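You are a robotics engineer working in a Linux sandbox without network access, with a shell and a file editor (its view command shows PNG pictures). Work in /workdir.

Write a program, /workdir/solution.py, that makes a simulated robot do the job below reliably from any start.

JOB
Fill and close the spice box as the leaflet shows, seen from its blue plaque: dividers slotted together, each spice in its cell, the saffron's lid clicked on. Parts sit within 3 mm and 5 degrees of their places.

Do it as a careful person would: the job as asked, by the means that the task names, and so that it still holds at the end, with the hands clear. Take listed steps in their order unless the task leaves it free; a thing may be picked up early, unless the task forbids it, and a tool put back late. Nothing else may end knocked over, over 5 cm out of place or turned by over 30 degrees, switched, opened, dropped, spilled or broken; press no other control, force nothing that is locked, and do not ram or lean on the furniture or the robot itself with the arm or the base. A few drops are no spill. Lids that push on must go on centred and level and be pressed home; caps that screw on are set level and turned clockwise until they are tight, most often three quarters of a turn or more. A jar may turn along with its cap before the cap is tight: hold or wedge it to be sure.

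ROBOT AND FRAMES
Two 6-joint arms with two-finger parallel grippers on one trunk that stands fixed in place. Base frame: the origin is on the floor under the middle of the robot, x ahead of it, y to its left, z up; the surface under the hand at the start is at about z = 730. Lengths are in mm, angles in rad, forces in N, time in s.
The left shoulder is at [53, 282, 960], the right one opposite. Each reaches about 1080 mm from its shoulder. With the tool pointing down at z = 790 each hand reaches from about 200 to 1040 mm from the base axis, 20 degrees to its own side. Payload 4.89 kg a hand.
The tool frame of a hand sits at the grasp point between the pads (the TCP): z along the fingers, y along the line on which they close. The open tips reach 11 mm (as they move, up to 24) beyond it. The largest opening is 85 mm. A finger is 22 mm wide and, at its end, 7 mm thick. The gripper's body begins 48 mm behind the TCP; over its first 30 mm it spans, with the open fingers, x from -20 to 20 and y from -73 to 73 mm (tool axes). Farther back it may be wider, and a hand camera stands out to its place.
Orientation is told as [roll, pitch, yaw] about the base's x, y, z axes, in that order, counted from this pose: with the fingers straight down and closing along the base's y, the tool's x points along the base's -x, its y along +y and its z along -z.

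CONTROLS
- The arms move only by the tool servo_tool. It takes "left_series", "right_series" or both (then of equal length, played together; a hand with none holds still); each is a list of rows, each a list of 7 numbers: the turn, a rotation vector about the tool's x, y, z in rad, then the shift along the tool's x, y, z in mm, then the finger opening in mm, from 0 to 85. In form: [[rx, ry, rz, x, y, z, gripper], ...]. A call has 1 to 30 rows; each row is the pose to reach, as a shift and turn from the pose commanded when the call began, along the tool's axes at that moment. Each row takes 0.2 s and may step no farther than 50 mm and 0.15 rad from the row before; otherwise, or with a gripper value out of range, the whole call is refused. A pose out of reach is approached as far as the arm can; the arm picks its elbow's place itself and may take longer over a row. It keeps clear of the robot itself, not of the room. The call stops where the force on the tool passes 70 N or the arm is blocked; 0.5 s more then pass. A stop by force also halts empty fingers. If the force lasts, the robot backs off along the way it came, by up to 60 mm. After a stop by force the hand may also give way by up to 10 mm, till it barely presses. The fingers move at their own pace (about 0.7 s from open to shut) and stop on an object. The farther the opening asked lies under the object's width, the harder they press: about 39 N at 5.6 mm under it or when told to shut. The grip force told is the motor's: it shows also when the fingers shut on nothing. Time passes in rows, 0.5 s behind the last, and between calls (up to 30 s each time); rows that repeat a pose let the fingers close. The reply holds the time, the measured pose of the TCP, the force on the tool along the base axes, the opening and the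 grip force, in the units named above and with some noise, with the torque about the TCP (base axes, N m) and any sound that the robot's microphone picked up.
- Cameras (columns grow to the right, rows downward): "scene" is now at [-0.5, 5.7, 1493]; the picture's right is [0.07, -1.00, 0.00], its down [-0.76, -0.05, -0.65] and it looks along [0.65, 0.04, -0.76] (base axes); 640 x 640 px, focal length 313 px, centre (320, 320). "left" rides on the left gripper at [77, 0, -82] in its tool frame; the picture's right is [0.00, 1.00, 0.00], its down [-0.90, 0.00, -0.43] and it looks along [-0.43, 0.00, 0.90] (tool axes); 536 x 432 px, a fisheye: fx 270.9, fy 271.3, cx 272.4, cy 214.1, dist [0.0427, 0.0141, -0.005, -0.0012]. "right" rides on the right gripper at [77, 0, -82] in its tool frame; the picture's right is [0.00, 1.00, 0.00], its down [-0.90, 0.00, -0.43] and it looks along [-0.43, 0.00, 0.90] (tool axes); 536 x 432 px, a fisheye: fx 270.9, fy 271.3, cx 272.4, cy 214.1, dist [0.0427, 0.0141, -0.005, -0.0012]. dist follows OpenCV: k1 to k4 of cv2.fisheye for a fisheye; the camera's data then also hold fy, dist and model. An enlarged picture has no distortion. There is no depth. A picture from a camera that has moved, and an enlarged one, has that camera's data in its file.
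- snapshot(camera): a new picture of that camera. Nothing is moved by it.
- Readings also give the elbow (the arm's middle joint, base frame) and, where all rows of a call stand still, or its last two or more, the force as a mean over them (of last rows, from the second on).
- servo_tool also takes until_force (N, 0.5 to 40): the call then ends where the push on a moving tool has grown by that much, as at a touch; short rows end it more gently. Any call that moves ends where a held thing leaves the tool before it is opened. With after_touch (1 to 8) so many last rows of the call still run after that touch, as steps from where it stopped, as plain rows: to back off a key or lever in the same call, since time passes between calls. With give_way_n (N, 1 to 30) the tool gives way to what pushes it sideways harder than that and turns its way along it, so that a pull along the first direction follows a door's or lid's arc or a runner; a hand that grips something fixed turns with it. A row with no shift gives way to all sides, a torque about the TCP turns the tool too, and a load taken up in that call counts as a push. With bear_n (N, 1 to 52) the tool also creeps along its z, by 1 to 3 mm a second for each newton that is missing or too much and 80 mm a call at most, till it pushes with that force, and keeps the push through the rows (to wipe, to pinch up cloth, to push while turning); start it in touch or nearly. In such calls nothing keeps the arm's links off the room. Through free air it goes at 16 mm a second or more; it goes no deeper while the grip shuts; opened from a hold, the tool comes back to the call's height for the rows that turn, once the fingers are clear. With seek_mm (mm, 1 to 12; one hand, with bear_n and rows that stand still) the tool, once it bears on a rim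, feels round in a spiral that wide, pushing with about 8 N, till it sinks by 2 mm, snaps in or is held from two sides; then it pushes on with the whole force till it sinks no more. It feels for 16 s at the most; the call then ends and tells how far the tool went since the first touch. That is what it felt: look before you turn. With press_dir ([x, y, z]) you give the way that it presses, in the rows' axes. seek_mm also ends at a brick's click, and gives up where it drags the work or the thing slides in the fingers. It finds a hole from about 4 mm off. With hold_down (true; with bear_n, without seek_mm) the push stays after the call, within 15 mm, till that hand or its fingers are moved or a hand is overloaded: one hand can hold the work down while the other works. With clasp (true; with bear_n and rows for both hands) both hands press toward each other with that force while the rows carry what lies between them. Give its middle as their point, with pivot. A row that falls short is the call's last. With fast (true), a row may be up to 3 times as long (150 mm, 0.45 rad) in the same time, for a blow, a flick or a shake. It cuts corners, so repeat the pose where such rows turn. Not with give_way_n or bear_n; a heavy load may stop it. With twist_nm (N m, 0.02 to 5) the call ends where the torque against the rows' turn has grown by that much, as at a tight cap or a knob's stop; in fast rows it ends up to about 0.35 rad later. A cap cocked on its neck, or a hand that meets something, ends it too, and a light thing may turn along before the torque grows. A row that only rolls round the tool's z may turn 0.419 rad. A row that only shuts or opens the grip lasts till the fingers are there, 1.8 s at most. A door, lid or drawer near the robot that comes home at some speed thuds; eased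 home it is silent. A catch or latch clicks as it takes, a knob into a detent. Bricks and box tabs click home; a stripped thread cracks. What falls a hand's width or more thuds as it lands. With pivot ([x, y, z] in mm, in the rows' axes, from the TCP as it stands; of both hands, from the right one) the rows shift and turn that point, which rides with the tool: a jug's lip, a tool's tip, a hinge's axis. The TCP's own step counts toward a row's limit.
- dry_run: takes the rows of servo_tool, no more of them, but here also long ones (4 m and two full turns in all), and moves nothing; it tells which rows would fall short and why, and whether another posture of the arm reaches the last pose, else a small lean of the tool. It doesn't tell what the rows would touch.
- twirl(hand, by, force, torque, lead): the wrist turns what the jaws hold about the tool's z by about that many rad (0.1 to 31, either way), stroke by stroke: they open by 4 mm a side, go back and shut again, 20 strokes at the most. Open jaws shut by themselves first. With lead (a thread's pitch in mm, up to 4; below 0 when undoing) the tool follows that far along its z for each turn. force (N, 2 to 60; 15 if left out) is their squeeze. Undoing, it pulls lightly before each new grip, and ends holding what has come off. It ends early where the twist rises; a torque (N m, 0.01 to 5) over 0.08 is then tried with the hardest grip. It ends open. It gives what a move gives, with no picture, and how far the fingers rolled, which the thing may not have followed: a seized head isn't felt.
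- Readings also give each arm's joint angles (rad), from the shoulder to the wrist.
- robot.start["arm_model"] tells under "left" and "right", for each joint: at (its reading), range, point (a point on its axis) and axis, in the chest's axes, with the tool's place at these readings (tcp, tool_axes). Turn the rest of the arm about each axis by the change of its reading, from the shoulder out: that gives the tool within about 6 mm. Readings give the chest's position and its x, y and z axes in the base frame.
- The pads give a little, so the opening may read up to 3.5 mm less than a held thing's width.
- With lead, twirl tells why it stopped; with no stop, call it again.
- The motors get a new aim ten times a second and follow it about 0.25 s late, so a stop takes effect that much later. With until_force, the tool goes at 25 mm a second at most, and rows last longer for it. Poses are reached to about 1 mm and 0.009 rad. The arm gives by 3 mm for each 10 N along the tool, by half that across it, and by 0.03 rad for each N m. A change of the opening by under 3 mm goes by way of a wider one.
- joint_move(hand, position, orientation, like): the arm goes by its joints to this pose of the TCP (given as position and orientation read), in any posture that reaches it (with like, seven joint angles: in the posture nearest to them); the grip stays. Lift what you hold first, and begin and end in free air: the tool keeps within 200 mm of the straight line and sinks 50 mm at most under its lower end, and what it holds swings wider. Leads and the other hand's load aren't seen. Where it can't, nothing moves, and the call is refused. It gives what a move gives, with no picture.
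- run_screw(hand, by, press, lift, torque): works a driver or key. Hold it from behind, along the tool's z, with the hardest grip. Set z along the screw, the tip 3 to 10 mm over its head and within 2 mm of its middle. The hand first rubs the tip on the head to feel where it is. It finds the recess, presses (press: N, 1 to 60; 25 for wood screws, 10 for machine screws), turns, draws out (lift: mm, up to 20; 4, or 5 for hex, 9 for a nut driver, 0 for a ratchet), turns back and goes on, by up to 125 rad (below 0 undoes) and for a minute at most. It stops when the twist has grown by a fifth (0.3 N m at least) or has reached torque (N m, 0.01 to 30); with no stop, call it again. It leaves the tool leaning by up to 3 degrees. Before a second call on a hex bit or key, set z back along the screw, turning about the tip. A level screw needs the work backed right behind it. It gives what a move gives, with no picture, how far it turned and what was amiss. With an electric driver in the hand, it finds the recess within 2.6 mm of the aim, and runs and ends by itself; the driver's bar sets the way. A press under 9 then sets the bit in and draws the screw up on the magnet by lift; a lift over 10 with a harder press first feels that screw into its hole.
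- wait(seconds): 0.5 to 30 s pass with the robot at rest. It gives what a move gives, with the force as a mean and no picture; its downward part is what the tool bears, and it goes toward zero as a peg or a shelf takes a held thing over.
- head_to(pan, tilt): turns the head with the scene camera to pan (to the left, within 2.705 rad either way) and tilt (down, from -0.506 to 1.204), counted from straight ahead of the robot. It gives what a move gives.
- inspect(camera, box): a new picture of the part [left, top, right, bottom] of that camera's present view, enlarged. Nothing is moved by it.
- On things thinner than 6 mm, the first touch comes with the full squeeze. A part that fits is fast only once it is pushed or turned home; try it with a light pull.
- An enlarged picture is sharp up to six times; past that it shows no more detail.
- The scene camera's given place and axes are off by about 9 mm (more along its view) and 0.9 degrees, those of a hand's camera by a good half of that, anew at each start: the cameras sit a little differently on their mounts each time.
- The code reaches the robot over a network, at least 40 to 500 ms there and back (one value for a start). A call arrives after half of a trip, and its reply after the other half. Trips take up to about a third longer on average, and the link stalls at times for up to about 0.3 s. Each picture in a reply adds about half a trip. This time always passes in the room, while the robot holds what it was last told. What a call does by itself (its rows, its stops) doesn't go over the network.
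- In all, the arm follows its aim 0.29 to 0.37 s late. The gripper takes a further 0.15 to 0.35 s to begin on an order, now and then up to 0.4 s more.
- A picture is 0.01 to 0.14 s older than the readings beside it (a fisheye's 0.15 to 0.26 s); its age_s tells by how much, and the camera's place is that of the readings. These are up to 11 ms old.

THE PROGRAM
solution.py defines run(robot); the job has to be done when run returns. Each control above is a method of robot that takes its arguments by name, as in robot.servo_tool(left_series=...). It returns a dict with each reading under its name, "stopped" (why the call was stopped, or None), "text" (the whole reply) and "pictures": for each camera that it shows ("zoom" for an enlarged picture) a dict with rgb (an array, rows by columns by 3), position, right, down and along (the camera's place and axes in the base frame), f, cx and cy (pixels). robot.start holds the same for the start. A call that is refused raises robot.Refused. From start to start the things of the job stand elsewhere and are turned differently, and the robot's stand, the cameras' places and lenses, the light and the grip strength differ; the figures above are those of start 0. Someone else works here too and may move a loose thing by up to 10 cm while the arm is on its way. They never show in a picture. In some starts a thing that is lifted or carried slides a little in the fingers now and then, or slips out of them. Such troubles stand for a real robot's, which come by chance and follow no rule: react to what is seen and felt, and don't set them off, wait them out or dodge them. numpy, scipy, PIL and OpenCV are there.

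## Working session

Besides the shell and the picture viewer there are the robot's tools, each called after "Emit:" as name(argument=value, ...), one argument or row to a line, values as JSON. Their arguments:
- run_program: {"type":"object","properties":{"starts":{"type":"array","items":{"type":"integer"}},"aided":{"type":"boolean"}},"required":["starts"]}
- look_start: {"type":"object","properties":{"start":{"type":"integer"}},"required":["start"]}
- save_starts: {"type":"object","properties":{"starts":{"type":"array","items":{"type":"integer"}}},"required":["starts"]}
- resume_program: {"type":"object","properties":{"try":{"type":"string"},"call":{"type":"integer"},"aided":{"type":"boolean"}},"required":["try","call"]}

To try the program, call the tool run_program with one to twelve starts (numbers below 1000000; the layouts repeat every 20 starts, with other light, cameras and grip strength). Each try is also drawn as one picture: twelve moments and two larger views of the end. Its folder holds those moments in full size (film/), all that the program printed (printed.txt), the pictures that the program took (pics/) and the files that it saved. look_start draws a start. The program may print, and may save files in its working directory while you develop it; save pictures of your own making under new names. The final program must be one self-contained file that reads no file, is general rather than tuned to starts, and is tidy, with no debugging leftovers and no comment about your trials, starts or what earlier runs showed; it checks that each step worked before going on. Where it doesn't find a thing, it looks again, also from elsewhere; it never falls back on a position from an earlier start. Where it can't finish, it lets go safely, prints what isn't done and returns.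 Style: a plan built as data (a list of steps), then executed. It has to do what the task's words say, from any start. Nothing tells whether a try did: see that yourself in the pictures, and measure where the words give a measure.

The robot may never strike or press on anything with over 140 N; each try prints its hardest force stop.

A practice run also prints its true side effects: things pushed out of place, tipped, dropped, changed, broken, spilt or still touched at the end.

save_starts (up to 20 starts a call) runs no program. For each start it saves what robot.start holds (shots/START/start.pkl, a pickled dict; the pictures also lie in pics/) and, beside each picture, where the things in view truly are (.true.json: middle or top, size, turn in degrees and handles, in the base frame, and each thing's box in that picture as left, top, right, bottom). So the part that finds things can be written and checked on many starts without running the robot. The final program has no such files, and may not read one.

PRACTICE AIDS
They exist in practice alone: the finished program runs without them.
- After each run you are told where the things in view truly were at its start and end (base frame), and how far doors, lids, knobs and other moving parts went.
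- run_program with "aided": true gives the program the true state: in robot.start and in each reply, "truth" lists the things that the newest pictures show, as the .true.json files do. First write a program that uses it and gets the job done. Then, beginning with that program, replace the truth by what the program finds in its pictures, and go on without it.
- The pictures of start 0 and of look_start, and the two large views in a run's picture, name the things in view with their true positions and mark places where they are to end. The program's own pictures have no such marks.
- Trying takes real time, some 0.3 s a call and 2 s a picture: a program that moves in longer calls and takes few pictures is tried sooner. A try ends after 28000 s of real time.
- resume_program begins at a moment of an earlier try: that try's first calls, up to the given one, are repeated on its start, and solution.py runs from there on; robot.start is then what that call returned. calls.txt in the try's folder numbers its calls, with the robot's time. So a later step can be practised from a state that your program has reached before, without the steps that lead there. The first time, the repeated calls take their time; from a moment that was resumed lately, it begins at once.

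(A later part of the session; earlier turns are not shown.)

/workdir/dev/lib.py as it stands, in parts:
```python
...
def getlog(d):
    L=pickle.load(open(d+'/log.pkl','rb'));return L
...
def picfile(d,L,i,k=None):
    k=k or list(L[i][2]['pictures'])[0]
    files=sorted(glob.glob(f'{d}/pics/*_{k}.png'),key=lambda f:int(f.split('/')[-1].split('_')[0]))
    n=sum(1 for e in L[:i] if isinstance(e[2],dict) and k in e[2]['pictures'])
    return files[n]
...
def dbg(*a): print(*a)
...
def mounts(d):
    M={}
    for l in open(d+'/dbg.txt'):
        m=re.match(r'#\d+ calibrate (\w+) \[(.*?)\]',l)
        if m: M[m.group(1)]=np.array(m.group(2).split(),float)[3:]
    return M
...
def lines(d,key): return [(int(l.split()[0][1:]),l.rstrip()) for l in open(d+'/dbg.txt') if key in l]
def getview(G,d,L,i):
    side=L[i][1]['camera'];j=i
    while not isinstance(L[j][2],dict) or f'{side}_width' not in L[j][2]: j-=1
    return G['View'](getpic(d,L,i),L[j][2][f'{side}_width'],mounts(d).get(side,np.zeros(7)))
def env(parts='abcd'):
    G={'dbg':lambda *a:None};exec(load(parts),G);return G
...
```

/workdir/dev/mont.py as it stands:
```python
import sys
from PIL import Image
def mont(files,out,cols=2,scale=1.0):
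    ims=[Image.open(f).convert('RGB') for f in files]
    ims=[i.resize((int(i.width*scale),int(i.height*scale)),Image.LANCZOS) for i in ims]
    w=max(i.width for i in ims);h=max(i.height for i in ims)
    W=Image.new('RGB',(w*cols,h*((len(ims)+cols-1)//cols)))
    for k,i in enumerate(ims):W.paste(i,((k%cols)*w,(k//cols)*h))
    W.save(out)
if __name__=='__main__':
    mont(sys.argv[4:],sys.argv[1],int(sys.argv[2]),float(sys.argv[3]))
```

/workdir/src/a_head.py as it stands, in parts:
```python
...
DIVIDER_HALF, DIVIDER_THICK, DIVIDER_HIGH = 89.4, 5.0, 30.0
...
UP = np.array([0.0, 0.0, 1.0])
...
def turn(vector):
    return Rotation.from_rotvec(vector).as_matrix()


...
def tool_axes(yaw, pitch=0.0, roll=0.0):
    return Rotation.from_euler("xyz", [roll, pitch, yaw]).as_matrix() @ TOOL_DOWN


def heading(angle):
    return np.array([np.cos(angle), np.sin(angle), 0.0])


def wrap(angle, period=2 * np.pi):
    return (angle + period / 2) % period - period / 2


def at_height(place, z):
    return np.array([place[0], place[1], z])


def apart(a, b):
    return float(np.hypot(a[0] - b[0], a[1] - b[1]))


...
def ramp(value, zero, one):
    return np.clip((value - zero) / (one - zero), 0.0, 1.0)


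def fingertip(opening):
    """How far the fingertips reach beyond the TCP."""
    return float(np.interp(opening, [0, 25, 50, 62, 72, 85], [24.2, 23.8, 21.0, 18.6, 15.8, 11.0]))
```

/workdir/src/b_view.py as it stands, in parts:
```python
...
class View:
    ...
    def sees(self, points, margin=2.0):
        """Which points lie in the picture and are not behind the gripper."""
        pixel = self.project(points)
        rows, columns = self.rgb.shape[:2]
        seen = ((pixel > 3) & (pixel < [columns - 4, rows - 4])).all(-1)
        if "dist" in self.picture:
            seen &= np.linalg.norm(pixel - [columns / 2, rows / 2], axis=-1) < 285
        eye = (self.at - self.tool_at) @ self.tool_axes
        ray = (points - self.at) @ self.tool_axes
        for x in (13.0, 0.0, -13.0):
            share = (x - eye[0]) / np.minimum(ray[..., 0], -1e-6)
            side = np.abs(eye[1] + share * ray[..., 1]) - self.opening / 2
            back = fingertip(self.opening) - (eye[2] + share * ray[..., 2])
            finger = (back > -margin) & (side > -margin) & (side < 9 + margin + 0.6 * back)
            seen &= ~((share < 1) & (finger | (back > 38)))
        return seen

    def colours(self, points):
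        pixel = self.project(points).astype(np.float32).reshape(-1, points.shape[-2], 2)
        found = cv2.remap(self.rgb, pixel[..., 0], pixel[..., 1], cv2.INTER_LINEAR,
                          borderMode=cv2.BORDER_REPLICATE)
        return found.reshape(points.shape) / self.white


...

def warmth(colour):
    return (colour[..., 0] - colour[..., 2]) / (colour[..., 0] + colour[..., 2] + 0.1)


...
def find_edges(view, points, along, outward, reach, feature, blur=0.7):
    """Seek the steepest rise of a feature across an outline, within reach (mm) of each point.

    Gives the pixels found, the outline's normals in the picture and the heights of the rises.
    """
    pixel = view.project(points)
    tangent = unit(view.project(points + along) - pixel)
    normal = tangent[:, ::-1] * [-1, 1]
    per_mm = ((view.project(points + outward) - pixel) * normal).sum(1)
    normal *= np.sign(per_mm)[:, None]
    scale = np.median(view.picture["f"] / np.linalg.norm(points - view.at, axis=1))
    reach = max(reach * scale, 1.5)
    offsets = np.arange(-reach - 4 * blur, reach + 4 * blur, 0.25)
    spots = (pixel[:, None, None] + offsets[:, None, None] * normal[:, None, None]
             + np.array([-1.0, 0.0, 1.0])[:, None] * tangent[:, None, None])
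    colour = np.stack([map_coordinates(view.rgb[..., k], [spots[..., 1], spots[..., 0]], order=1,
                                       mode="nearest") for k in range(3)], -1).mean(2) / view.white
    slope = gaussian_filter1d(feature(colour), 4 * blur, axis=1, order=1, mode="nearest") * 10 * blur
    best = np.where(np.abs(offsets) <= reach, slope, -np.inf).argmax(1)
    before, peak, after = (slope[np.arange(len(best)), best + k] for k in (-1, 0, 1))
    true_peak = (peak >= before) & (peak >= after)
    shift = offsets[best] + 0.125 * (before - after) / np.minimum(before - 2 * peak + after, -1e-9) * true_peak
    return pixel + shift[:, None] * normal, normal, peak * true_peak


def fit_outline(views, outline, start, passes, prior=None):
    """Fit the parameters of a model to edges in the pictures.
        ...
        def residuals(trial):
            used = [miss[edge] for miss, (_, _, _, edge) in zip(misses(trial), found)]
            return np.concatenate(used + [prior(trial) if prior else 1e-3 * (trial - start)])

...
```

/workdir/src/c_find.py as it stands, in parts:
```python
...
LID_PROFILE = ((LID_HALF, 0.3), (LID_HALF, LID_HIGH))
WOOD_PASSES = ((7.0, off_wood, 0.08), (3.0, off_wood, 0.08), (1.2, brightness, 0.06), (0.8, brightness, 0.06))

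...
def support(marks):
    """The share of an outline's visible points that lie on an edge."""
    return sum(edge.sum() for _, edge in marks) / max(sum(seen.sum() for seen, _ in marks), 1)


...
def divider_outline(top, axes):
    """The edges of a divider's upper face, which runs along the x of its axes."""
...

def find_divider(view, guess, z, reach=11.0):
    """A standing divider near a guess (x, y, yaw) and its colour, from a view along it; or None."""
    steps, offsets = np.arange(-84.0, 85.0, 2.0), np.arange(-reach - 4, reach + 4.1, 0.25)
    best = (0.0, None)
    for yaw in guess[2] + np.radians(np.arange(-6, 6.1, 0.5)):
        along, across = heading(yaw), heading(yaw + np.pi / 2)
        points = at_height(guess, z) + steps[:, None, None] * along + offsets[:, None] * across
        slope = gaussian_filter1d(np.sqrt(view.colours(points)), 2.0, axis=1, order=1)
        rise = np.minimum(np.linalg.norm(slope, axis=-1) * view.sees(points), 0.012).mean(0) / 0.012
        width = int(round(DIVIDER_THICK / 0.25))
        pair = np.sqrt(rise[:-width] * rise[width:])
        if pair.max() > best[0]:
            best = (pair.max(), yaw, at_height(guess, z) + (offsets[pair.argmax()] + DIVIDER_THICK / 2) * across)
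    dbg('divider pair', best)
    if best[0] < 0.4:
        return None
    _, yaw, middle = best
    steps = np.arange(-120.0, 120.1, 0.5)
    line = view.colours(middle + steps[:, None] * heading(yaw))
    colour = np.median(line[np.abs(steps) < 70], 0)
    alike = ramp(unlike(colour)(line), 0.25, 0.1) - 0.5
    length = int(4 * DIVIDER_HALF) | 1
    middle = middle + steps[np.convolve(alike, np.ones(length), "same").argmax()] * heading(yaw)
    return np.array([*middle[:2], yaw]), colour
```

Emit:
run_program(
  starts=[24,25,26,27,28,29],
  aided=true,
)

```text
start 24: the program crashed; ended at 1075 s after 491 calls; force stops 0; side effects: none; picture: runs/012_start24/film.png
truly, at the start (base frame, mm): spice box middle [574.0, 117.0, 748.0], turned -91.0 degrees; dark divider middle [444.0, 338.0, 750.0], turned -59.0 degrees; dark divider middle [470.0, 354.0, 750.0], turned -59.0 degrees; pale divider middle [496.0, 369.0, 750.0], turned -59.0 degrees; pale divider middle [521.0, 384.0, 750.0], turned -59.0 degrees; turmeric cup middle [612.0, -132.0, 753.0], turned -12.0 degrees; chilli cup middle [524.0, -45.0, 753.0], turned -28.0 degrees; cumin cup middle [337.0, -174.0, 753.0], turned -179.0 degrees; cardamom cup middle [270.0, 44.0, 753.0], turned -76.0 degrees; saffron cup middle [724.0, -224.0, 753.0], turned 84.0 degrees; salt cup middle [640.0, -46.0, 753.0], turned -94.0 degrees; nigella cup middle [513.0, -152.0, 753.0], turned -109.0 degrees; rose petal cup middle [422.0, 76.0, 753.0], turned 60.0 degrees; sumac cup middle [529.0, -256.0, 753.0], turned -43.0 degrees; spice box lid middle [821.0, 360.0, 761.0], turned 98.0 degrees; saffron cup lid middle [728.0, 48.0, 736.0], turned 95.0 degrees
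truly, at the end (base frame, mm): spice box middle [591.0, 142.0, 748.0], turned -100.0 degrees; dark divider middle [543.0, 47.0, 781.0], turned 73.0 degrees; dark divider middle [621.0, 137.0, 752.0], turned 80.0 degrees; pale divider middle [597.0, 172.0, 752.0], turned -10.0 degrees; pale divider middle [594.0, 104.0, 796.0], turned -12.0 degrees; turmeric cup middle [547.0, 210.0, 760.0], turned 23.0 degrees; chilli cup middle [536.0, 156.0, 760.0], turned 4.0 degrees; cumin cup middle [523.0, 95.0, 760.0], turned -144.0 degrees; cardamom cup middle [600.0, 200.0, 760.0], turned -42.0 degrees; saffron cup middle [595.0, 145.0, 760.0], turned 113.0 degrees; salt cup middle [584.0, 80.0, 760.0], turned -65.0 degrees; nigella cup middle [659.0, 189.0, 760.0], turned -149.0 degrees; rose petal cup middle [649.0, 132.0, 761.0], turned 81.0 degrees; sumac cup middle [637.0, 70.0, 760.0], turned -6.0 degrees; spice box lid middle [590.0, 138.0, 812.0], turned 82.0 degrees; saffron cup lid middle [595.0, 145.0, 780.0], turned 137.0 degrees
fit_divider [2, 1] it does not go in
fit_divider [2, 1] it does not go in
fit_divider [3, -1] the left hand did not get to its place (stopped in row 10 (left hand): the held thing left the tool; the commanded pose is now the measured one)
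fit_divider [3, -1] it does not go in
fit_cup ['rose', 1, 0] the left hand did not get to its place (stopped in row 8 (left hand): the held thing left the tool; the commanded pose is now the measured one)
fit_cup ['rose', 1, 0] it does not go in
fit_cup ['chilli', -1, 0] it does not go in
fit_cup ['chilli', -1, 0] not found
fit_lid [] the left hand did not get to its place (None)
Traceback (most recent call last):
  File "solution.py", line 934, in run
    action(job, *args)
    ~~~~~~^^^^^^^^^^^^
  File "solution.py", line 914, in fit_lid
    work_in(hand, goal, 7, 1.0)
    ~~~~~~~^^^^^^^^^^^^^^^^^^^^
  File "solution.py", line 732, in work_in
    hand.move(shifted(goal, z=free + 3), 10)
    ~~~~~~~~~^^^^^^^^^^^^^^^^^^^^^^^^^^^^^^^
  File "solution.py", line 572, in move
    raise Trouble(f"the {self.side} hand did not get to its place ({stopped})")
<run_path>.Trouble: the left hand did not get to its place (None)

During handling of the above exception, another exception occurred:

Traceback (most recent call last):
  File "solution.py", line 1007, in run
    _run(_Rec(robot))
    ~~~~^^^^^^^^^^^^^
  File "solution.py", line 942, in run
    hand.travel(hand.lookout(at, TABLE + 290, at[3], 0.25), CLEAR, grip=85.0)
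    ~~~~~~~~~~~^^^^^^^^^^^^^^^^^^^^^^^^^^^^^^^^^^^^^^^^^^^^^^^^^^^^^^^^^^^^^^
  File "solution.py", line 595, in travel
    self.rise(clear)
    ~~~~~~~~~^^^^^^^
  File "solution.py", line 591, in rise
    self.move(pose(at_height(self.aim, z), *self.aim[3:]), step, rest=0)
    ~~~~~~~~~^^^^^^^^^^^^^^^^^^^^^^^^^^^^^^^^^^^^^^^^^^^^^^^^^^^^^^^^^^^
  File "solution.py", line 572, in move
    raise Trouble(f"the {self.side} hand did not get to its place ({stopped})")
<run_path>.Trouble: the left hand did not get to its place (None)

start 25: the program crashed; ended at 750 s after 374 calls; force stops 0; side effects: none; picture: runs/012_start25/film.png
truly, at the start (base frame, mm): spice box middle [590.0, 115.0, 748.0], turned -94.0 degrees; dark divider middle [591.0, 365.0, 750.0], turned -75.0 degrees; dark divider middle [620.0, 373.0, 750.0], turned -75.0 degrees; pale divider middle [649.0, 380.0, 750.0], turned -75.0 degrees; pale divider middle [678.0, 388.0, 750.0], turned -75.0 degrees; turmeric cup middle [495.0, -160.0, 753.0], turned 11.0 degrees; chilli cup middle [764.0, -149.0, 753.0], turned -95.0 degrees; cumin cup middle [780.0, 54.0, 753.0], turned 134.0 degrees; cardamom cup middle [571.0, -146.0, 753.0], turned -180.0 degrees; saffron cup middle [974.0, -238.0, 753.0], turned 82.0 degrees; salt cup middle [516.0, -70.0, 753.0], turned 88.0 degrees; nigella cup middle [659.0, -251.0, 753.0], turned -129.0 degrees; rose petal cup middle [760.0, -60.0, 753.0], turned -82.0 degrees; sumac cup middle [836.0, -211.0, 753.0], turned 169.0 degrees; spice box lid middle [946.0, 397.0, 761.0], turned 160.0 degrees; saffron cup lid middle [754.0, 145.0, 736.0], turned -87.0 degrees
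truly, at the end (base frame, mm): spice box middle [592.0, 133.0, 748.0], turned -93.0 degrees; dark divider middle [561.0, 76.0, 774.0], turned 89.0 degrees; dark divider middle [622.0, 132.0, 752.0], turned 87.0 degrees; pale divider middle [594.0, 163.0, 769.0], turned -3.0 degrees; pale divider middle [592.0, 105.0, 770.0], turned -4.0 degrees; turmeric cup middle [495.0, -160.0, 753.0], turned 11.0 degrees; chilli cup middle [764.0, -149.0, 753.0], turned -95.0 degrees; cumin cup middle [530.0, 73.0, 760.0], turned 176.0 degrees; cardamom cup middle [595.0, 192.0, 760.0], turned 135.0 degrees; saffron cup middle [595.0, 135.0, 760.0], turned 31.0 degrees; salt cup middle [592.0, 71.0, 760.0], turned 125.0 degrees; nigella cup middle [654.0, 188.0, 760.0], turned -82.0 degrees; rose petal cup middle [654.0, 129.0, 760.0], turned -111.0 degrees; sumac cup middle [647.0, 73.0, 760.0], turned -150.0 degrees; spice box lid middle [946.0, 397.0, 761.0], turned 160.0 degrees; saffron cup lid middle [754.0, 145.0, 736.0], turned -87.0 degrees
fit_divider [2, 1] it does not go in
fit_divider [2, 1] it does not go in
fit_divider [3, -1] it does not go in
fit_divider [3, -1] cannot unpack non-iterable NoneType object
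fit_cup ['salt', 0, -1] it does not go in
fit_cup ['salt', 0, -1] the right hand did not get to its place (None)
fit_cup ['cumin', -1, -1] it does not go in
fit_cup ['cumin', -1, -1] the left hand did not get to its place (None)
Traceback (most recent call last):
  File "solution.py", line 934, in run
    action(job, *args)
    ~~~~~~^^^^^^^^^^^^
  File "solution.py", line 847, in fit_cup
    hand, held, yaw = pick_disc(job, name, target(), CUP_RIM, SPICE_SHADES[name], 13, 45)
                      ~~~~~~~~~^^^^^^^^^^^^^^^^^^^^^^^^^^^^^^^^^^^^^^^^^^^^^^^^^^^^^^^^^^
  File "solution.py", line 831, in pick_disc
    hand.move(shifted(goal, z=TABLE + CUP_HIGH - top[2] + depth + 8), 20, grip=width + 12)
    ~~~~~~~~~^^^^^^^^^^^^^^^^^^^^^^^^^^^^^^^^^^^^^^^^^^^^^^^^^^^^^^^^^^^^^^^^^^^^^^^^^^^^^
  File "solution.py", line 572, in move
    raise Trouble(f"the {self.side} hand did not get to its place ({stopped})")
<run_path>.Trouble: the left hand did not get to its place (None)

During handling of the above exception, another exception occurred:

Traceback (most recent call last):
  File "solution.py", line 1007, in run
    _run(_Rec(robot))
    ~~~~^^^^^^^^^^^^^
  File "solution.py", line 942, in run
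    hand.travel(hand.lookout(at, TABLE + 290, at[3], 0.25), CLEAR, grip=85.0)
    ~~~~~~~~~~~^^^^^^^^^^^^^^^^^^^^^^^^^^^^^^^^^^^^^^^^^^^^^^^^^^^^^^^^^^^^^^
  File "solution.py", line 595, in travel
    self.rise(clear)
    ~~~~~~~~~^^^^^^^
  File "solution.py", line 591, in rise
    self.move(pose(at_height(self.aim, z), *self.aim[3:]), step, rest=0)
    ~~~~~~~~~^^^^^^^^^^^^^^^^^^^^^^^^^^^^^^^^^^^^^^^^^^^^^^^^^^^^^^^^^^^
  File "solution.py", line 572, in move
    raise Trouble(f"the {self.side} hand did not get to its place ({stopped})")
<run_path>.Trouble: the left hand did not get to its place (None)

start 26: the program ran to its end; ended at 765 s after 401 calls; force stops 0; side effects: none; picture: runs/012_start26/film.png
truly, at the start (base frame, mm): spice box middle [431.0, 189.0, 748.0], turned 3.0 degrees; dark divider middle [457.0, 423.0, 750.0], turned -73.0 degrees; dark divider middle [485.0, 432.0, 750.0], turned -73.0 degrees; pale divider middle [514.0, 441.0, 750.0], turned -73.0 degrees; pale divider middle [543.0, 449.0, 750.0], turned -73.0 degrees; turmeric cup middle [545.0, 15.0, 753.0], turned 145.0 degrees; chilli cup middle [446.0, 13.0, 753.0], turned 93.0 degrees; cumin cup middle [735.0, -137.0, 753.0], turned 9.0 degrees; cardamom cup middle [711.0, 250.0, 753.0], turned -5.0 degrees; saffron cup middle [784.0, -227.0, 753.0], turned 41.0 degrees; salt cup middle [635.0, 47.0, 753.0], turned 55.0 degrees; nigella cup middle [637.0, 154.0, 753.0], turned -71.0 degrees; rose petal cup middle [724.0, 124.0, 753.0], turned -9.0 degrees; sumac cup middle [491.0, -172.0, 753.0], turned -42.0 degrees; spice box lid middle [822.0, 437.0, 761.0], turned -130.0 degrees; saffron cup lid middle [740.0, 35.0, 736.0], turned 149.0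 degrees
truly, at the end (base frame, mm): spice box middle [430.0, 192.0, 748.0], turned 3.0 degrees; dark divider middle [432.0, 164.0, 752.0], turned 3.0 degrees; dark divider middle [429.0, 222.0, 752.0], turned 3.0 degrees; pale divider middle [401.0, 192.0, 752.0], turned -87.0 degrees; pale divider middle [460.0, 195.0, 752.0], turned -87.0 degrees; turmeric cup middle [378.0, 131.0, 760.0], turned 103.0 degrees; chilli cup middle [434.0, 134.0, 760.0], turned 51.0 degrees; cumin cup middle [491.0, 138.0, 760.0], turned -32.0 degrees; cardamom cup middle [374.0, 192.0, 760.0], turned -47.0 degrees; saffron cup middle [429.0, 192.0, 760.0], turned 88.0 degrees; salt cup middle [490.0, 195.0, 760.0], turned 13.0 degrees; nigella cup middle [371.0, 249.0, 760.0], turned -114.0 degrees; rose petal cup middle [427.0, 252.0, 760.0], turned -42.0 degrees; sumac cup middle [486.0, 253.0, 760.0], turned -84.0 degrees; spice box lid middle [428.0, 194.0, 794.0], turned -87.0 degrees; saffron cup lid middle [477.0, 154.0, 789.0], turned 103.0 degrees
fit_cap [] unsupported operand type(s) for -: 'NoneType' and 'float'
fit_cap [] not found

start 27: the program crashed; ended at 356 s after 161 calls; force stops 0; side effects: none; picture: runs/012_start27/film.png
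truly, at the start (base frame, mm): spice box middle [666.0, 38.0, 748.0], turned -89.0 degrees; dark divider middle [507.0, 251.0, 750.0], turned -83.0 degrees; dark divider middle [537.0, 254.0, 750.0], turned -83.0 degrees; pale divider middle [567.0, 258.0, 750.0], turned -83.0 degrees; pale divider middle [596.0, 261.0, 750.0], turned -83.0 degrees; turmeric cup middle [601.0, -249.0, 753.0], turned 38.0 degrees; chilli cup middle [579.0, -133.0, 753.0], turned 43.0 degrees; cumin cup middle [781.0, -368.0, 753.0], turned -85.0 degrees; cardamom cup middle [453.0, -336.0, 753.0], turned 71.0 degrees; saffron cup middle [801.0, -187.0, 753.0], turned 96.0 degrees; salt cup middle [488.0, 57.0, 753.0], turned -115.0 degrees; nigella cup middle [686.0, -342.0, 753.0], turned 25.0 degrees; rose petal cup middle [684.0, -118.0, 753.0], turned 134.0 degrees; sumac cup middle [705.0, -227.0, 753.0], turned 65.0 degrees; spice box lid middle [882.0, 284.0, 761.0], turned 159.0 degrees; saffron cup lid middle [826.0, 57.0, 736.0], turned 62.0 degrees
truly, at the end (base frame, mm): spice box middle [664.0, 38.0, 748.0], turned -89.0 degrees; dark divider middle [635.0, 38.0, 766.0], turned -89.0 degrees; dark divider middle [694.0, 39.0, 752.0], turned -89.0 degrees; pale divider middle [662.0, 66.0, 780.0], turned 2.0 degrees; pale divider middle [595.0, 261.0, 750.0], turned -83.0 degrees; turmeric cup middle [601.0, -249.0, 753.0], turned 38.0 degrees; chilli cup middle [579.0, -133.0, 753.0], turned 43.0 degrees; cumin cup middle [781.0, -368.0, 753.0], turned -85.0 degrees; cardamom cup middle [453.0, -336.0, 753.0], turned 71.0 degrees; saffron cup middle [801.0, -187.0, 753.0], turned 96.0 degrees; salt cup middle [488.0, 57.0, 753.0], turned -115.0 degrees; nigella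 cup middle [686.0, -342.0, 753.0], turned 25.0 degrees; rose petal cup middle [684.0, -118.0, 753.0], turned 134.0 degrees; sumac cup middle [705.0, -227.0, 753.0], turned 65.0 degrees; spice box lid middle [882.0, 284.0, 761.0], turned 159.0 degrees; saffron cup lid middle [826.0, 57.0, 736.0], turned 62.0 degrees
fit_divider [0, 1] it does not go in
fit_divider [0, 1] it does not go in
fit_divider [2, 1] it does not go in
fit_divider [2, 1] the left hand did not get to its place (None)
Traceback (most recent call last):
  File "solution.py", line 934, in run
    action(job, *args)
    ~~~~~~^^^^^^^^^^^^
  File "solution.py", line 777, in fit_divider
    work_in(hand, goal(BOX_TOP), DIVIDER_HIGH, 0.6)
    ~~~~~~~^^^^^^^^^^^^^^^^^^^^^^^^^^^^^^^^^^^^^^^^
  File "solution.py", line 732, in work_in
    hand.move(shifted(goal, z=free + 3), 10)
    ~~~~~~~~~^^^^^^^^^^^^^^^^^^^^^^^^^^^^^^^
  File "solution.py", line 572, in move
    raise Trouble(f"the {self.side} hand did not get to its place ({stopped})")
<run_path>.Trouble: the left hand did not get to its place (None)

During handling of the above exception, another exception occurred:

Traceback (most recent call last):
  File "solution.py", line 1007, in run
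    _run(_Rec(robot))
    ~~~~^^^^^^^^^^^^^
  File "solution.py", line 942, in run
    hand.travel(hand.lookout(at, TABLE + 290, at[3], 0.25), CLEAR, grip=85.0)
    ~~~~~~~~~~~^^^^^^^^^^^^^^^^^^^^^^^^^^^^^^^^^^^^^^^^^^^^^^^^^^^^^^^^^^^^^^
  File "solution.py", line 595, in travel
    self.rise(clear)
    ~~~~~~~~~^^^^^^^
  File "solution.py", line 591, in rise
    self.move(pose(at_height(self.aim, z), *self.aim[3:]), step, rest=0)
    ~~~~~~~~~^^^^^^^^^^^^^^^^^^^^^^^^^^^^^^^^^^^^^^^^^^^^^^^^^^^^^^^^^^^
  File "solution.py", line 572, in move
    raise Trouble(f"the {self.side} hand did not get to its place ({stopped})")
<run_path>.Trouble: the left hand did not get to its place (None)

start 28: the program crashed; ended at 444 s after 194 calls; force stops 0; side effects: none; picture: runs/012_start28/film.png
truly, at the start (base frame, mm): spice box middle [719.0, 120.0, 748.0], turned -90.0 degrees; dark divider middle [494.0, 386.0, 750.0], turned -127.0 degrees; dark divider middle [518.0, 368.0, 750.0], turned -127.0 degrees; pale divider middle [542.0, 350.0, 750.0], turned -127.0 degrees; pale divider middle [566.0, 332.0, 750.0], turned -127.0 degrees; turmeric cup middle [768.0, -185.0, 753.0], turned 133.0 degrees; chilli cup middle [529.0, 88.0, 753.0], turned -80.0 degrees; cumin cup middle [429.0, -169.0, 753.0], turned -31.0 degrees; cardamom cup middle [861.0, 135.0, 753.0], turned 174.0 degrees; saffron cup middle [876.0, -243.0, 753.0], turned -116.0 degrees; salt cup middle [674.0, -179.0, 753.0], turned -121.0 degrees; nigella cup middle [456.0, -58.0, 753.0], turned 0.0 degrees; rose petal cup middle [601.0, -58.0, 753.0], turned 119.0 degrees; sumac cup middle [844.0, -79.0, 753.0], turned 131.0 degrees; spice box lid middle [870.0, 363.0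, 761.0], turned -80.0 degrees; saffron cup lid middle [871.0, 30.0, 736.0], turned 93.0 degrees
truly, at the end (base frame, mm): spice box middle [718.0, 121.0, 748.0], turned -90.0 degrees; dark divider middle [686.0, 121.0, 767.0], turned 92.0 degrees; dark divider middle [751.0, 90.0, 764.0], turned -73.0 degrees; pale divider middle [739.0, 110.0, 756.0], turned 91.0 degrees; pale divider middle [715.0, 155.0, 772.0], turned -171.0 degrees; turmeric cup middle [768.0, -185.0, 753.0], turned 133.0 degrees; chilli cup middle [529.0, 88.0, 753.0], turned -80.0 degrees; cumin cup middle [429.0, -169.0, 753.0], turned -31.0 degrees; cardamom cup middle [861.0, 135.0, 753.0], turned 174.0 degrees; saffron cup middle [876.0, -243.0, 753.0], turned -116.0 degrees; salt cup middle [674.0, -179.0, 753.0], turned -121.0 degrees; nigella cup middle [456.0, -58.0, 753.0], turned 0.0 degrees; rose petal cup middle [601.0, -58.0, 753.0], turned 119.0 degrees; sumac cup middle [844.0, -79.0, 753.0], turned 131.0 degrees; spice box lid middle [870.0, 363.0, 761.0], turned -80.0 degrees; saffron cup lid middle [871.0, 30.0, 736.0], turned 93.0 degrees
fit_divider [0, 1] it does not go in
fit_divider [0, 1] it does not go in
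fit_divider [1, -1] it does not go in
fit_divider [1, -1] it does not go in
fit_divider [2, 1] it does not go in
fit_divider [2, 1] the left hand did not get to its place (None)
Traceback (most recent call last):
  File "solution.py", line 934, in run
    action(job, *args)
    ~~~~~~^^^^^^^^^^^^
  File "solution.py", line 777, in fit_divider
    work_in(hand, goal(BOX_TOP), DIVIDER_HIGH, 0.6)
    ~~~~~~~^^^^^^^^^^^^^^^^^^^^^^^^^^^^^^^^^^^^^^^^
  File "solution.py", line 732, in work_in
    hand.move(shifted(goal, z=free + 3), 10)
    ~~~~~~~~~^^^^^^^^^^^^^^^^^^^^^^^^^^^^^^^
  File "solution.py", line 572, in move
    raise Trouble(f"the {self.side} hand did not get to its place ({stopped})")
<run_path>.Trouble: the left hand did not get to its place (None)

During handling of the above exception, another exception occurred:

Traceback (most recent call last):
  File "solution.py", line 1007, in run
    _run(_Rec(robot))
    ~~~~^^^^^^^^^^^^^
  File "solution.py", line 942, in run
    hand.travel(hand.lookout(at, TABLE + 290, at[3], 0.25), CLEAR, grip=85.0)
    ~~~~~~~~~~~^^^^^^^^^^^^^^^^^^^^^^^^^^^^^^^^^^^^^^^^^^^^^^^^^^^^^^^^^^^^^^
  File "solution.py", line 595, in travel
    self.rise(clear)
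    ~~~~~~~~~^^^^^^^
  File "solution.py", line 591, in rise
    self.move(pose(at_height(self.aim, z), *self.aim[3:]), step, rest=0)
    ~~~~~~~~~^^^^^^^^^^^^^^^^^^^^^^^^^^^^^^^^^^^^^^^^^^^^^^^^^^^^^^^^^^^
  File "solution.py", line 572, in move
    raise Trouble(f"the {self.side} hand did not get to its place ({stopped})")
<run_path>.Trouble: the left hand did not get to its place (None)

start 29: the program ran to its end; ended at 940 s after 505 calls; force stops 0; side effects: none; picture: runs/012_start29/film.png
truly, at the start (base frame, mm): spice box middle [589.0, 59.0, 748.0], turned 6.0 degrees; dark divider middle [466.0, 305.0, 750.0], turned -88.0 degrees; dark divider middle [496.0, 306.0, 750.0], turned -88.0 degrees; pale divider middle [526.0, 307.0, 750.0], turned -88.0 degrees; pale divider middle [556.0, 309.0, 750.0], turned -88.0 degrees; turmeric cup middle [774.0, -225.0, 753.0], turned 120.0 degrees; chilli cup middle [579.0, -313.0, 753.0], turned -105.0 degrees; cumin cup middle [421.0, -114.0, 753.0], turned 164.0 degrees; cardamom cup middle [433.0, -26.0, 753.0], turned -102.0 degrees; saffron cup middle [755.0, -44.0, 753.0], turned 22.0 degrees; salt cup middle [557.0, -153.0, 753.0], turned -111.0 degrees; nigella cup middle [679.0, -258.0, 753.0], turned 89.0 degrees; rose petal cup middle [668.0, -113.0, 753.0], turned -138.0 degrees; sumac cup middle [338.0, -108.0, 753.0], turned 39.0 degrees; spice box lid middle [822.0, 336.0, 761.0], turned 89.0 degrees; saffron cup lid middle [758.0, 177.0, 736.0], turned 89.0 degrees
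truly, at the end (base frame, mm): spice box middle [593.0, 70.0, 748.0], turned 4.0 degrees; dark divider middle [513.0, 31.0, 768.0], turned 12.0 degrees; dark divider middle [516.0, 111.0, 765.0], turned 11.0 degrees; pale divider middle [555.0, 84.0, 759.0], turned -54.0 degrees; pale divider middle [629.0, 79.0, 767.0], turned -86.0 degrees; turmeric cup middle [557.0, 8.0, 773.0], turned 54.0 degrees; chilli cup middle [605.0, 19.0, 770.0], turned -139.0 degrees; cumin cup middle [659.0, 17.0, 760.0], turned 127.0 degrees; cardamom cup middle [526.0, 68.0, 779.0], turned 171.0 degrees; saffron cup middle [601.0, 86.0, 760.0], turned -22.0 degrees; salt cup middle [655.0, 76.0, 760.0], turned -165.0 degrees; nigella cup middle [549.0, 128.0, 787.0], turned 80.0 degrees; rose petal cup middle [593.0, 134.0, 768.0], turned -164.0 degrees; sumac cup middle [652.0, 131.0, 760.0], turned -9.0 degrees; spice box lid middle [588.0, 72.0, 808.0], turned 94.0 degrees; saffron cup lid middle [758.0, 177.0, 736.0], turned 89.0 degrees
fit_divider [3, -1] it does not go in
fit_divider [3, -1] cannot unpack non-iterable NoneType object
fit_cup ['rose', 1, 0] it does not go in
fit_cup ['rose', 1, 0] not found
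fit_cup ['nigella', 1, 1] it does not go in
fit_cup ['nigella', 1, 1] not found
fit_cup ['cardamom', 0, 1] it does not go in
fit_cup ['chilli', -1, 0] it does not go in
fit_cup ['chilli', -1, 0] not found
fit_cup ['turmeric', -1, 1] it does not go in
fit_cup ['turmeric', -1, 1] not found
fit_cap [] not found
fit_cap [] not found
fit_lid [] it does not go in
fit_lid [] 'NoneType' object is not subscriptable
```

```bash
cd /workdir && cat > dev/t_held.py <<'E'
import sys;sys.path.insert(0,'dev')
from lib import *
G=env();globals().update(G)
# truth of the held thing in the tool frame at every picture taken while something is held
for d in sorted(glob.glob(sys.argv[1])):
    L=getlog(d);last={};out=[];prev=None
    for i,(n,kw,r) in enumerate(L):
        if not isinstance(r,dict): continue
        if 'left_position' in r: last=r
        if n=='servo_tool':
            s=[k for k in kw if k.endswith('series')][0];grip=kw[s][-1][6]
            if grip>0: prev=None
            if r['stopped'] and 'left the tool' in r['stopped']: out.append(f'SLIP#{i}')
        if n=='snapshot' and grip==0:
            side=kw['camera'];p=np.array(last[side+'_position']);A=tool_axes(*last[side+'_orientation'][::-1])
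            if last[side+'_width']<2: continue
            T=[t for t in r['truth'] if t['name']!='spice box']
            if not T: continue
            t=min(T,key=lambda t:np.linalg.norm(np.array(t['centre'])-p-25*A[:,2]))
            q=(np.array(t['centre'])-p)@A
            if prev is None: prev=q;out.append(f"\n  #{i} {t['name'][:8]} {np.round(q,1)}" if 'div' in t['name'] else f"|{t['name'][:4]}")
            elif np.abs(q-prev).max()>1.6 or t['tilt']>0: out.append(f"->#{i} {np.round(q-prev,1)} tilt {t['tilt']}");prev=q
    print(d,' '.join(out))
E
python3 dev/t_held.py 'runs/012_*'
```

```text
runs/012_start24 
  #52 dark div [89.7 -0.5 18.4] 
  #71 dark div [-0.5  0.1 17.8] 
  #90 pale div [ 2.3 -0.3 17.4] 
  #145 pale div [ 1.1  0.1 16.9] SLIP#146 
  #158 pale div [ 2.1  0.2 18.6] |suma |rose SLIP#215 |rose |nige ->#261 [-0.1 -0.  -0. ] tilt 1 |salt |saff ->#314 [-0.1 -0.5  0. ] tilt 1 |card |cumi |chil |turm |saff ->#457 [ 0.5  0.4 -0.4] tilt 1 |spic
runs/012_start25 
  #52 dark div [46.6 -0.3 19. ] 
  #77 dark div [ 2.5 -0.4 17.5] 
  #100 pale div [ 2.1 -0.6 17.3] 
  #153 pale div [ 1.7 -0.4 16.4] |suma |rose |nige |salt |saff |card |cumi
runs/012_start26 
  #52 dark div [ 1.6  0.2 17.7] 
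  #73 dark div [-0.2 -0.4 18.9] 
  #94 pale div [-0.  -0.2 19.2] 
  #115 pale div [ 0.4  0.3 18.2] |suma |rose |nige |salt |saff |card |cumi ->#275 [0.6 0.2 4.8] tilt 1 |chil |turm |saff |spic ->#395 [-0.4  0.3 -0.4] tilt 2
runs/012_start27 
  #52 dark div [ 1.9 -0.1 18.6] 
  #105 dark div [ 0.2  0.6 17.8] ->#108 [ 0.6 -0.9  0.1] tilt 1 
  #129 pale div [ 1.4  0.7 17.8] ->#132 [-0.9 -0.4  0.3] tilt 1
runs/012_start28 
  #52 dark div [ 1.5  0.2 17.5] 
  #82 dark div [ 1.3 -0.2 18.7] ->#85 [-0.2 -0.3  2.9] tilt 0 
  #107 pale div [-10.5  -0.   16.4] 
  #162 pale div [ 1.5  0.2 17. ]
runs/012_start29 
  #52 dark div [64.7 -0.4 19.4] 
  #73 dark div [79.1 -0.1 19.2] 
  #92 pale div [19.7 -0.1 18.2] 
  #113 pale div [ 4.7  0.3 17. ] |suma |rose |nige |salt |saff |card |card ->#342 [-0.   1.   0.7] tilt 35 |cumi |chil |turm |spic ->#485 [-0.1 -0.3 -0.5] tilt 1
```

```bash
cd /workdir && grep -h "divider pair" runs/012_start29/dbg.txt runs/012_start24/dbg.txt | head -12; python3 - <<'E'
import sys;sys.path.insert(0,'dev')
from lib import *
from mont import mont
F=[]
for d,ks in (('runs/012_start29',(0,1,4,5)),('runs/012_start24',(0,1)),('runs/012_start25',(0,1))):
    L=getlog(d);I=[i for i,_ in lines(d,'divider pair')]
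    F+=[picfile(d,L,I[k]) for k in ks]
mont(F,'tmp/m.png',4,0.65)
E
```

```text
#46 divider pair (0.99, -1.53, [467.06 301.73 765.00])
#48 divider pair (1.00, -1.53, [466.97 303.73 765.00])
#67 divider pair (0.99, -1.53, [497.27 303.31 765.00])
#69 divider pair (0.84, -1.53, [498.60 272.84 765.00])
#86 divider pair (1.00, -1.53, [527.23 304.88 765.00])
#88 divider pair (0.99, -1.53, [527.74 298.90 765.00])
#107 divider pair (1.00, -1.53, [556.69 306.43 765.00])
#109 divider pair (1.00, -1.54, [557.46 305.96 765.00])
#134 divider pair (0.38, -1.54, [566.18 306.65 765.00])
#46 divider pair (0.98, -1.02, [446.26 333.80 765.00])
#48 divider pair (0.90, -1.02, [464.28 304.39 765.00])
#65 divider pair (0.98, -1.02, [472.45 348.93 765.00])
```

View /workdir/tmp/m.png

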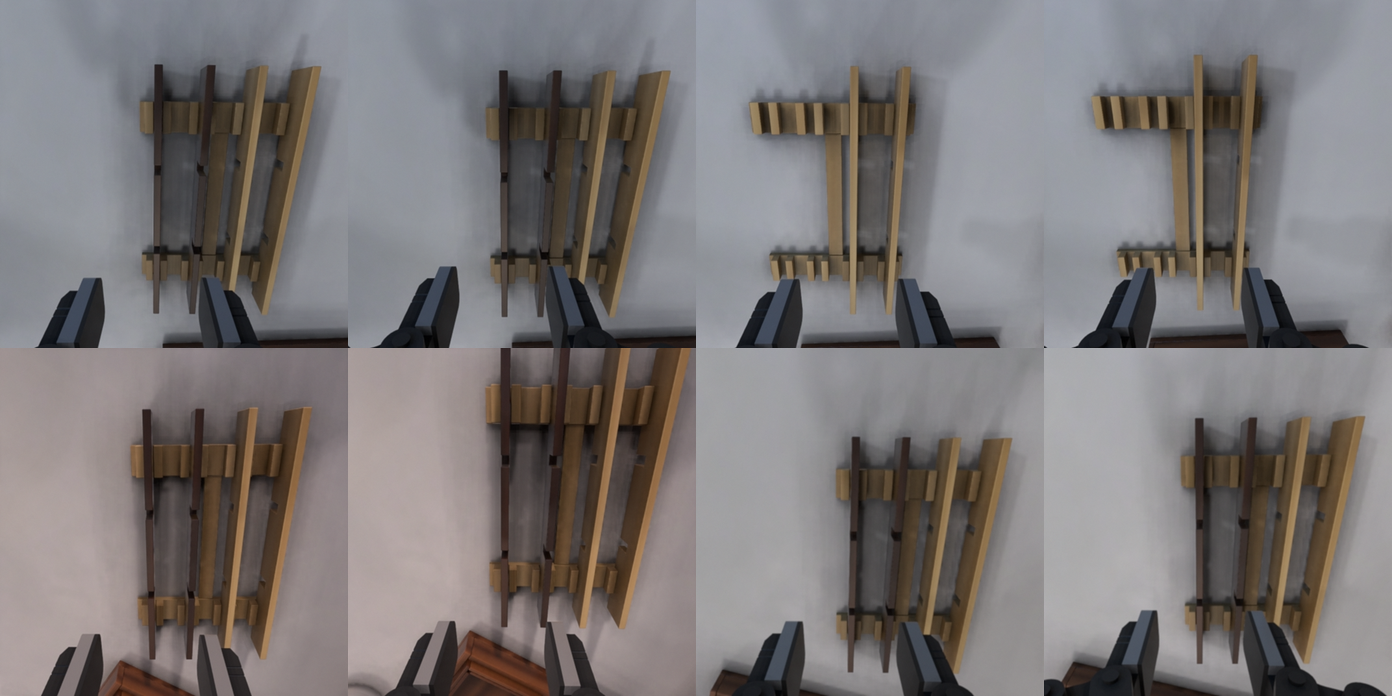

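```bash
cd /workdir && python3 - <<'E'
p='/workdir/src/b_view.py';s=open(p).read()
s=s.replace('''    slope = gaussian_filter1d(feature(colour), 4 * blur, axis=1, order=1, mode="nearest") * 10 * blur
''','''    slope = gaussian_filter1d(feature(colour), 4 * blur, axis=1, order=1, mode="nearest") * 10 * blur
    if slope.ndim == 3:
        slope = np.linalg.norm(slope, axis=-1)
''')
s=s.replace('''def warmth(colour):''','''def any_change(colour):
    """A feature of three parts, whose change counts whichever way it goes."""
    return np.sqrt(colour)


def warmth(colour):''')
open(p,'w').write(s)
p='/workdir/src/c_find.py';s=open(p).read()
a=s.index("def find_divider(")
s=s[:a]+'''def find_divider(view, guess, z, reach=11.0):
    """A standing divider near a guess (x, y, yaw), from a view along it: x, y, yaw and z; or None."""
    def edges(middle, yaw, steps, offsets, axis):
        points = middle + steps[:, None, None] * heading(yaw) + offsets[:, None] * heading(yaw + np.pi / 2)
        slope = gaussian_filter1d(any_change(view.colours(points)), 2.0, axis=axis, order=1)
        return ramp(np.linalg.norm(slope, axis=-1) * view.sees(points), 0.002, 0.012)

    offsets, width = np.arange(-reach - 4, reach + 4.1, 0.25), int(4 * DIVIDER_THICK)
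    lines = []
    for yaw in guess[2] + np.radians(np.arange(-6, 6.1, 0.4)):
        rise = edges(at_height(guess, z), yaw, np.arange(-84.0, 85.0, 2.0), offsets, 1).mean(0)
        pair = np.sqrt(rise[:-width] * rise[width:])
        lines.append((pair.max(), yaw, offsets[pair.argmax()] + DIVIDER_THICK / 2))
    score, yaw, aside = max(lines)
    middle = at_height(guess, z) + aside * heading(yaw + np.pi / 2)
    steps = np.arange(-135.0, 135.1, 0.25)
    sides = edges(middle, yaw, steps, np.arange(-5, 5.1, 0.25), 1)
    sides = np.minimum(sides[:, 7:14].max(1), sides[:, 27:34].max(1))
    ends = maximum_filter(edges(middle, yaw, steps, np.linspace(-1.5, 1.5, 5), 0).mean(1), 9)
    beyond = np.abs(steps) - DIVIDER_HALF
    fits = sum(np.convolve(evidence, mask / mask.sum(), "same") * weight for evidence, mask, weight in (
        (sides, beyond < 0, 2.0), (sides, np.abs(beyond + 6) < 5, 1.0), (sides, np.abs(beyond - 6) < 5, -1.0),
        (ends, np.abs(beyond) < 0.2, 1.0)))
    middle = middle + steps[fits.argmax()] * heading(yaw)
    place, marks = fit_outline([view], lambda _, p: divider_outline(at_height(p, p[3]), turn(p[2] * UP)),
                               [*middle[:2], yaw, z], DIVIDER_PASSES, lambda p: [0.1 * (p[3] - z)])
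    dbg('divider fit', place, score, fits.max(), support(marks), marks[0][1][-10:].sum())
    return place if score > 0.5 and fits.max() > 2.4 and support(marks) > 0.5 else None


'''
s=s.replace('''WOOD_PASSES =''','''DIVIDER_PASSES = ((1.8, any_change, 0.02), (0.8, any_change, 0.02))
WOOD_PASSES =''')
open(p,'w').write(s)
E
cat > dev/t_div.py <<'E'
import sys;sys.path.insert(0,'dev')
from lib import *
G=env();globals().update(G)
last=[None]
G['dbg']=lambda *a:last.__setitem__(0,a)
rng=np.random.default_rng(0);R=[]
for d in sorted(glob.glob('runs/01[12]_*')):
    L=getlog(d)
    for i,l in lines(d,'divider pair'):
        v=getview(G,d,L,i);T=[t for t in L[i][2]['truth'] if 'divider' in t['name'] and t['centre'][2]<751]
        if not T: continue
        t=min(T,key=lambda t:apart(t['centre'],v.tool_at))
        if apart(t['centre'],v.tool_at)>12: continue
        g=np.array([*(np.array(t['centre'][:2])+rng.normal(0,4,2)),np.radians(t['yaw'])+rng.normal(0,.03)])
        p=find_divider(v,g,765);a=last[0];q=a[1]
        e=(at_height(q,0)-at_height(t['centre'],0))@turn(wrap(q[2]-heading(0)[1],np.pi)*UP)
        R.append([e[0],e[1],q[3]-765,*a[2:]])
        if p is None or abs(e[0])>1.5 or abs(e[1])>1.5: print(d,i,t['name'],p is None,np.array(R[-1]))
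R=np.array(R);print(len(R));print(R.mean(0),R.std(0),R.min(0),sep='\n')
E
python3 dev/t_div.py
```

```text
runs/011_start21 68 dark divider False [-0.53 -1.57  0.97  0.97  3.92  0.91 10.  ]
runs/011_start21 70 dark divider False [-0.76 -1.57  1.05  0.98  3.97  0.96 10.  ]
runs/011_start23 86 pale divider False [-0.41  1.69  1.45  1.    3.95  0.98 10.  ]
runs/011_start23 88 pale divider False [-0.41  1.62  1.42  1.    3.97  0.99 10.  ]
runs/012_start26 48 dark divider False [ 953307.95 -632051.62      -0.         0.96       3.18       0.83       0.  ]
runs/012_start26 69 dark divider False [-2.54 -0.14 -4.59  0.98  3.28  0.85  2.  ]
runs/012_start26 90 pale divider True [-228.4    -1.15   -2.68    0.98    3.18    0.      0.  ]
runs/012_start26 111 pale divider False [7051.11  120.1     0.07    0.98    3.15    0.74    0.  ]
runs/012_start27 48 dark divider True [-250.37    1.5     2.1     0.97    3.45    0.      0.  ]
runs/012_start27 99 dark divider False [ 0.41  1.97  0.84  0.98  3.94  0.86 10.  ]
runs/012_start27 101 dark divider False [-1.47  2.28 -8.49  0.99  3.98  0.92  5.  ]
runs/012_start27 125 pale divider False [0.51 1.7  1.39 0.96 3.46 1.   5.  ]
runs/012_start28 48 dark divider False [ 12.83   0.08 -10.77   1.     3.91   0.82   5.  ]
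69
[13911.53 -9158.02     0.55     0.99     3.87     0.89     8.77]
[113921.68  75536.94      2.52      0.01      0.21      0.17      2.79]
[   -250.37 -632051.62     -10.77       0.94       3.15       0.         0.  ]
```

```bash
cd /workdir && python3 - <<'E'
import sys;sys.path.insert(0,'dev')
from lib import *
from mont import mont
F=[]
for d,i in (('runs/012_start26',48),('runs/012_start26',90),('runs/012_start27',101),('runs/012_start28',48)):
    L=getlog(d);F+=[picfile(d,L,i)];print(L[i][1],mounts(d)['left'])
mont(F,'tmp/m.png',4,0.65)
E
```

```text
{'camera': 'left', 'box': [270, 19, 320, 323]} [-5.78  5.19 -0.93  0.01 -0.    0.   -0.05]
{'camera': 'left', 'box': [270, 19, 320, 323]} [-5.78  5.19 -0.93  0.01 -0.    0.   -0.05]
{'camera': 'left', 'box': [274, 6, 324, 321]} [-2.59  5.26  6.54 -0.   -0.01  0.   -0.02]
{'camera': 'left', 'box': [256, 26, 306, 334]} [ 3.68 -5.61  5.86 -0.    0.01  0.01  0.58]
```

View /workdir/tmp/m.png

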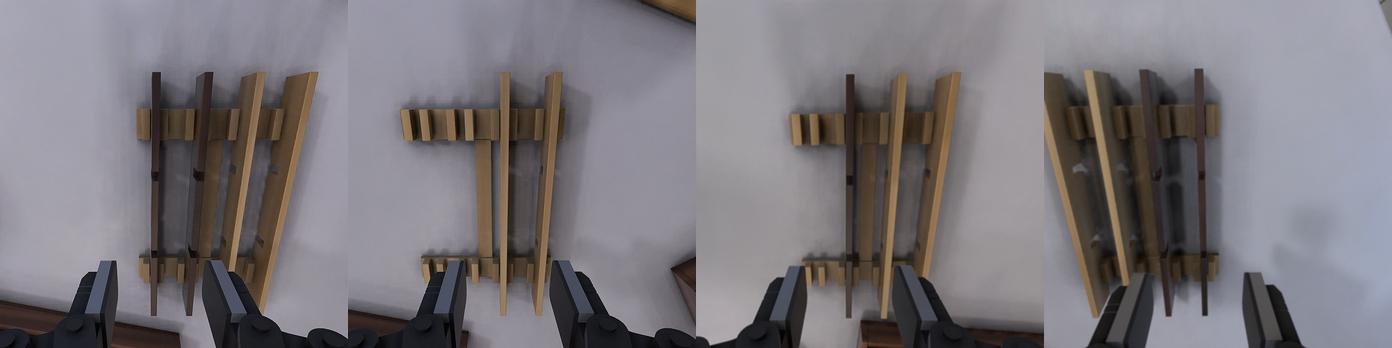

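```bash
cd /workdir && python3 - <<'E'
p='/workdir/src/b_view.py';s=open(p).read()
s=s.replace('''            back = fingertip(self.opening) - (eye[2] + share * ray[..., 2])
            finger = (back > -margin) & (side > -margin) & (side < 9 + margin + 0.6 * back)
            seen &= ~((share < 1) & (finger | (back > 38)))
''','''            depth = eye[2] + share * ray[..., 2]
            back = fingertip(self.opening) - depth
            finger = (back > -margin) & (side > -margin) & ((side < 9 + margin + 0.6 * back) | (back > 30))
            seen &= ~((share < 1) & (finger | (depth < -40)))
''')
s=s.replace("return np.concatenate(used + [prior(trial) if prior else 1e-3 * (trial - start)])","return np.concatenate(used + [0.01 * (trial - start), prior(trial) if prior else []])")
open(p,'w').write(s)
E
python3 dev/t_div.py
```

```text
runs/011_start21 68 dark divider False [-0.53 -1.57  0.97  0.97  3.92  0.91 10.  ]
runs/011_start21 70 dark divider False [-0.76 -1.57  1.05  0.98  3.97  0.96 10.  ]
runs/011_start23 86 pale divider False [-0.41  1.69  1.45  1.    3.95  0.98 10.  ]
runs/011_start23 88 pale divider False [-0.41  1.62  1.42  1.    3.96  0.99 10.  ]
runs/012_start27 48 dark divider False [ 0.49  1.59  1.03  0.97  3.94  0.79 10.  ]
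runs/012_start27 99 dark divider False [ 0.41  1.97  0.84  0.98  3.88  0.86 10.  ]
runs/012_start27 101 dark divider False [-0.21  2.22  1.15  0.99  3.92  0.9  10.  ]
runs/012_start27 125 pale divider False [ 0.56  1.69  1.76  0.99  3.88  1.   10.  ]
runs/012_start28 48 dark divider False [ 12.71   0.08 -10.65   1.     3.91   0.82   5.  ]
69
[0.26 0.39 1.02 0.99 3.94 0.92 9.9 ]
[1.65 0.91 1.43 0.01 0.04 0.08 0.62]
[ -1.24  -1.57 -10.65   0.94   3.79   0.68   5.  ]
```

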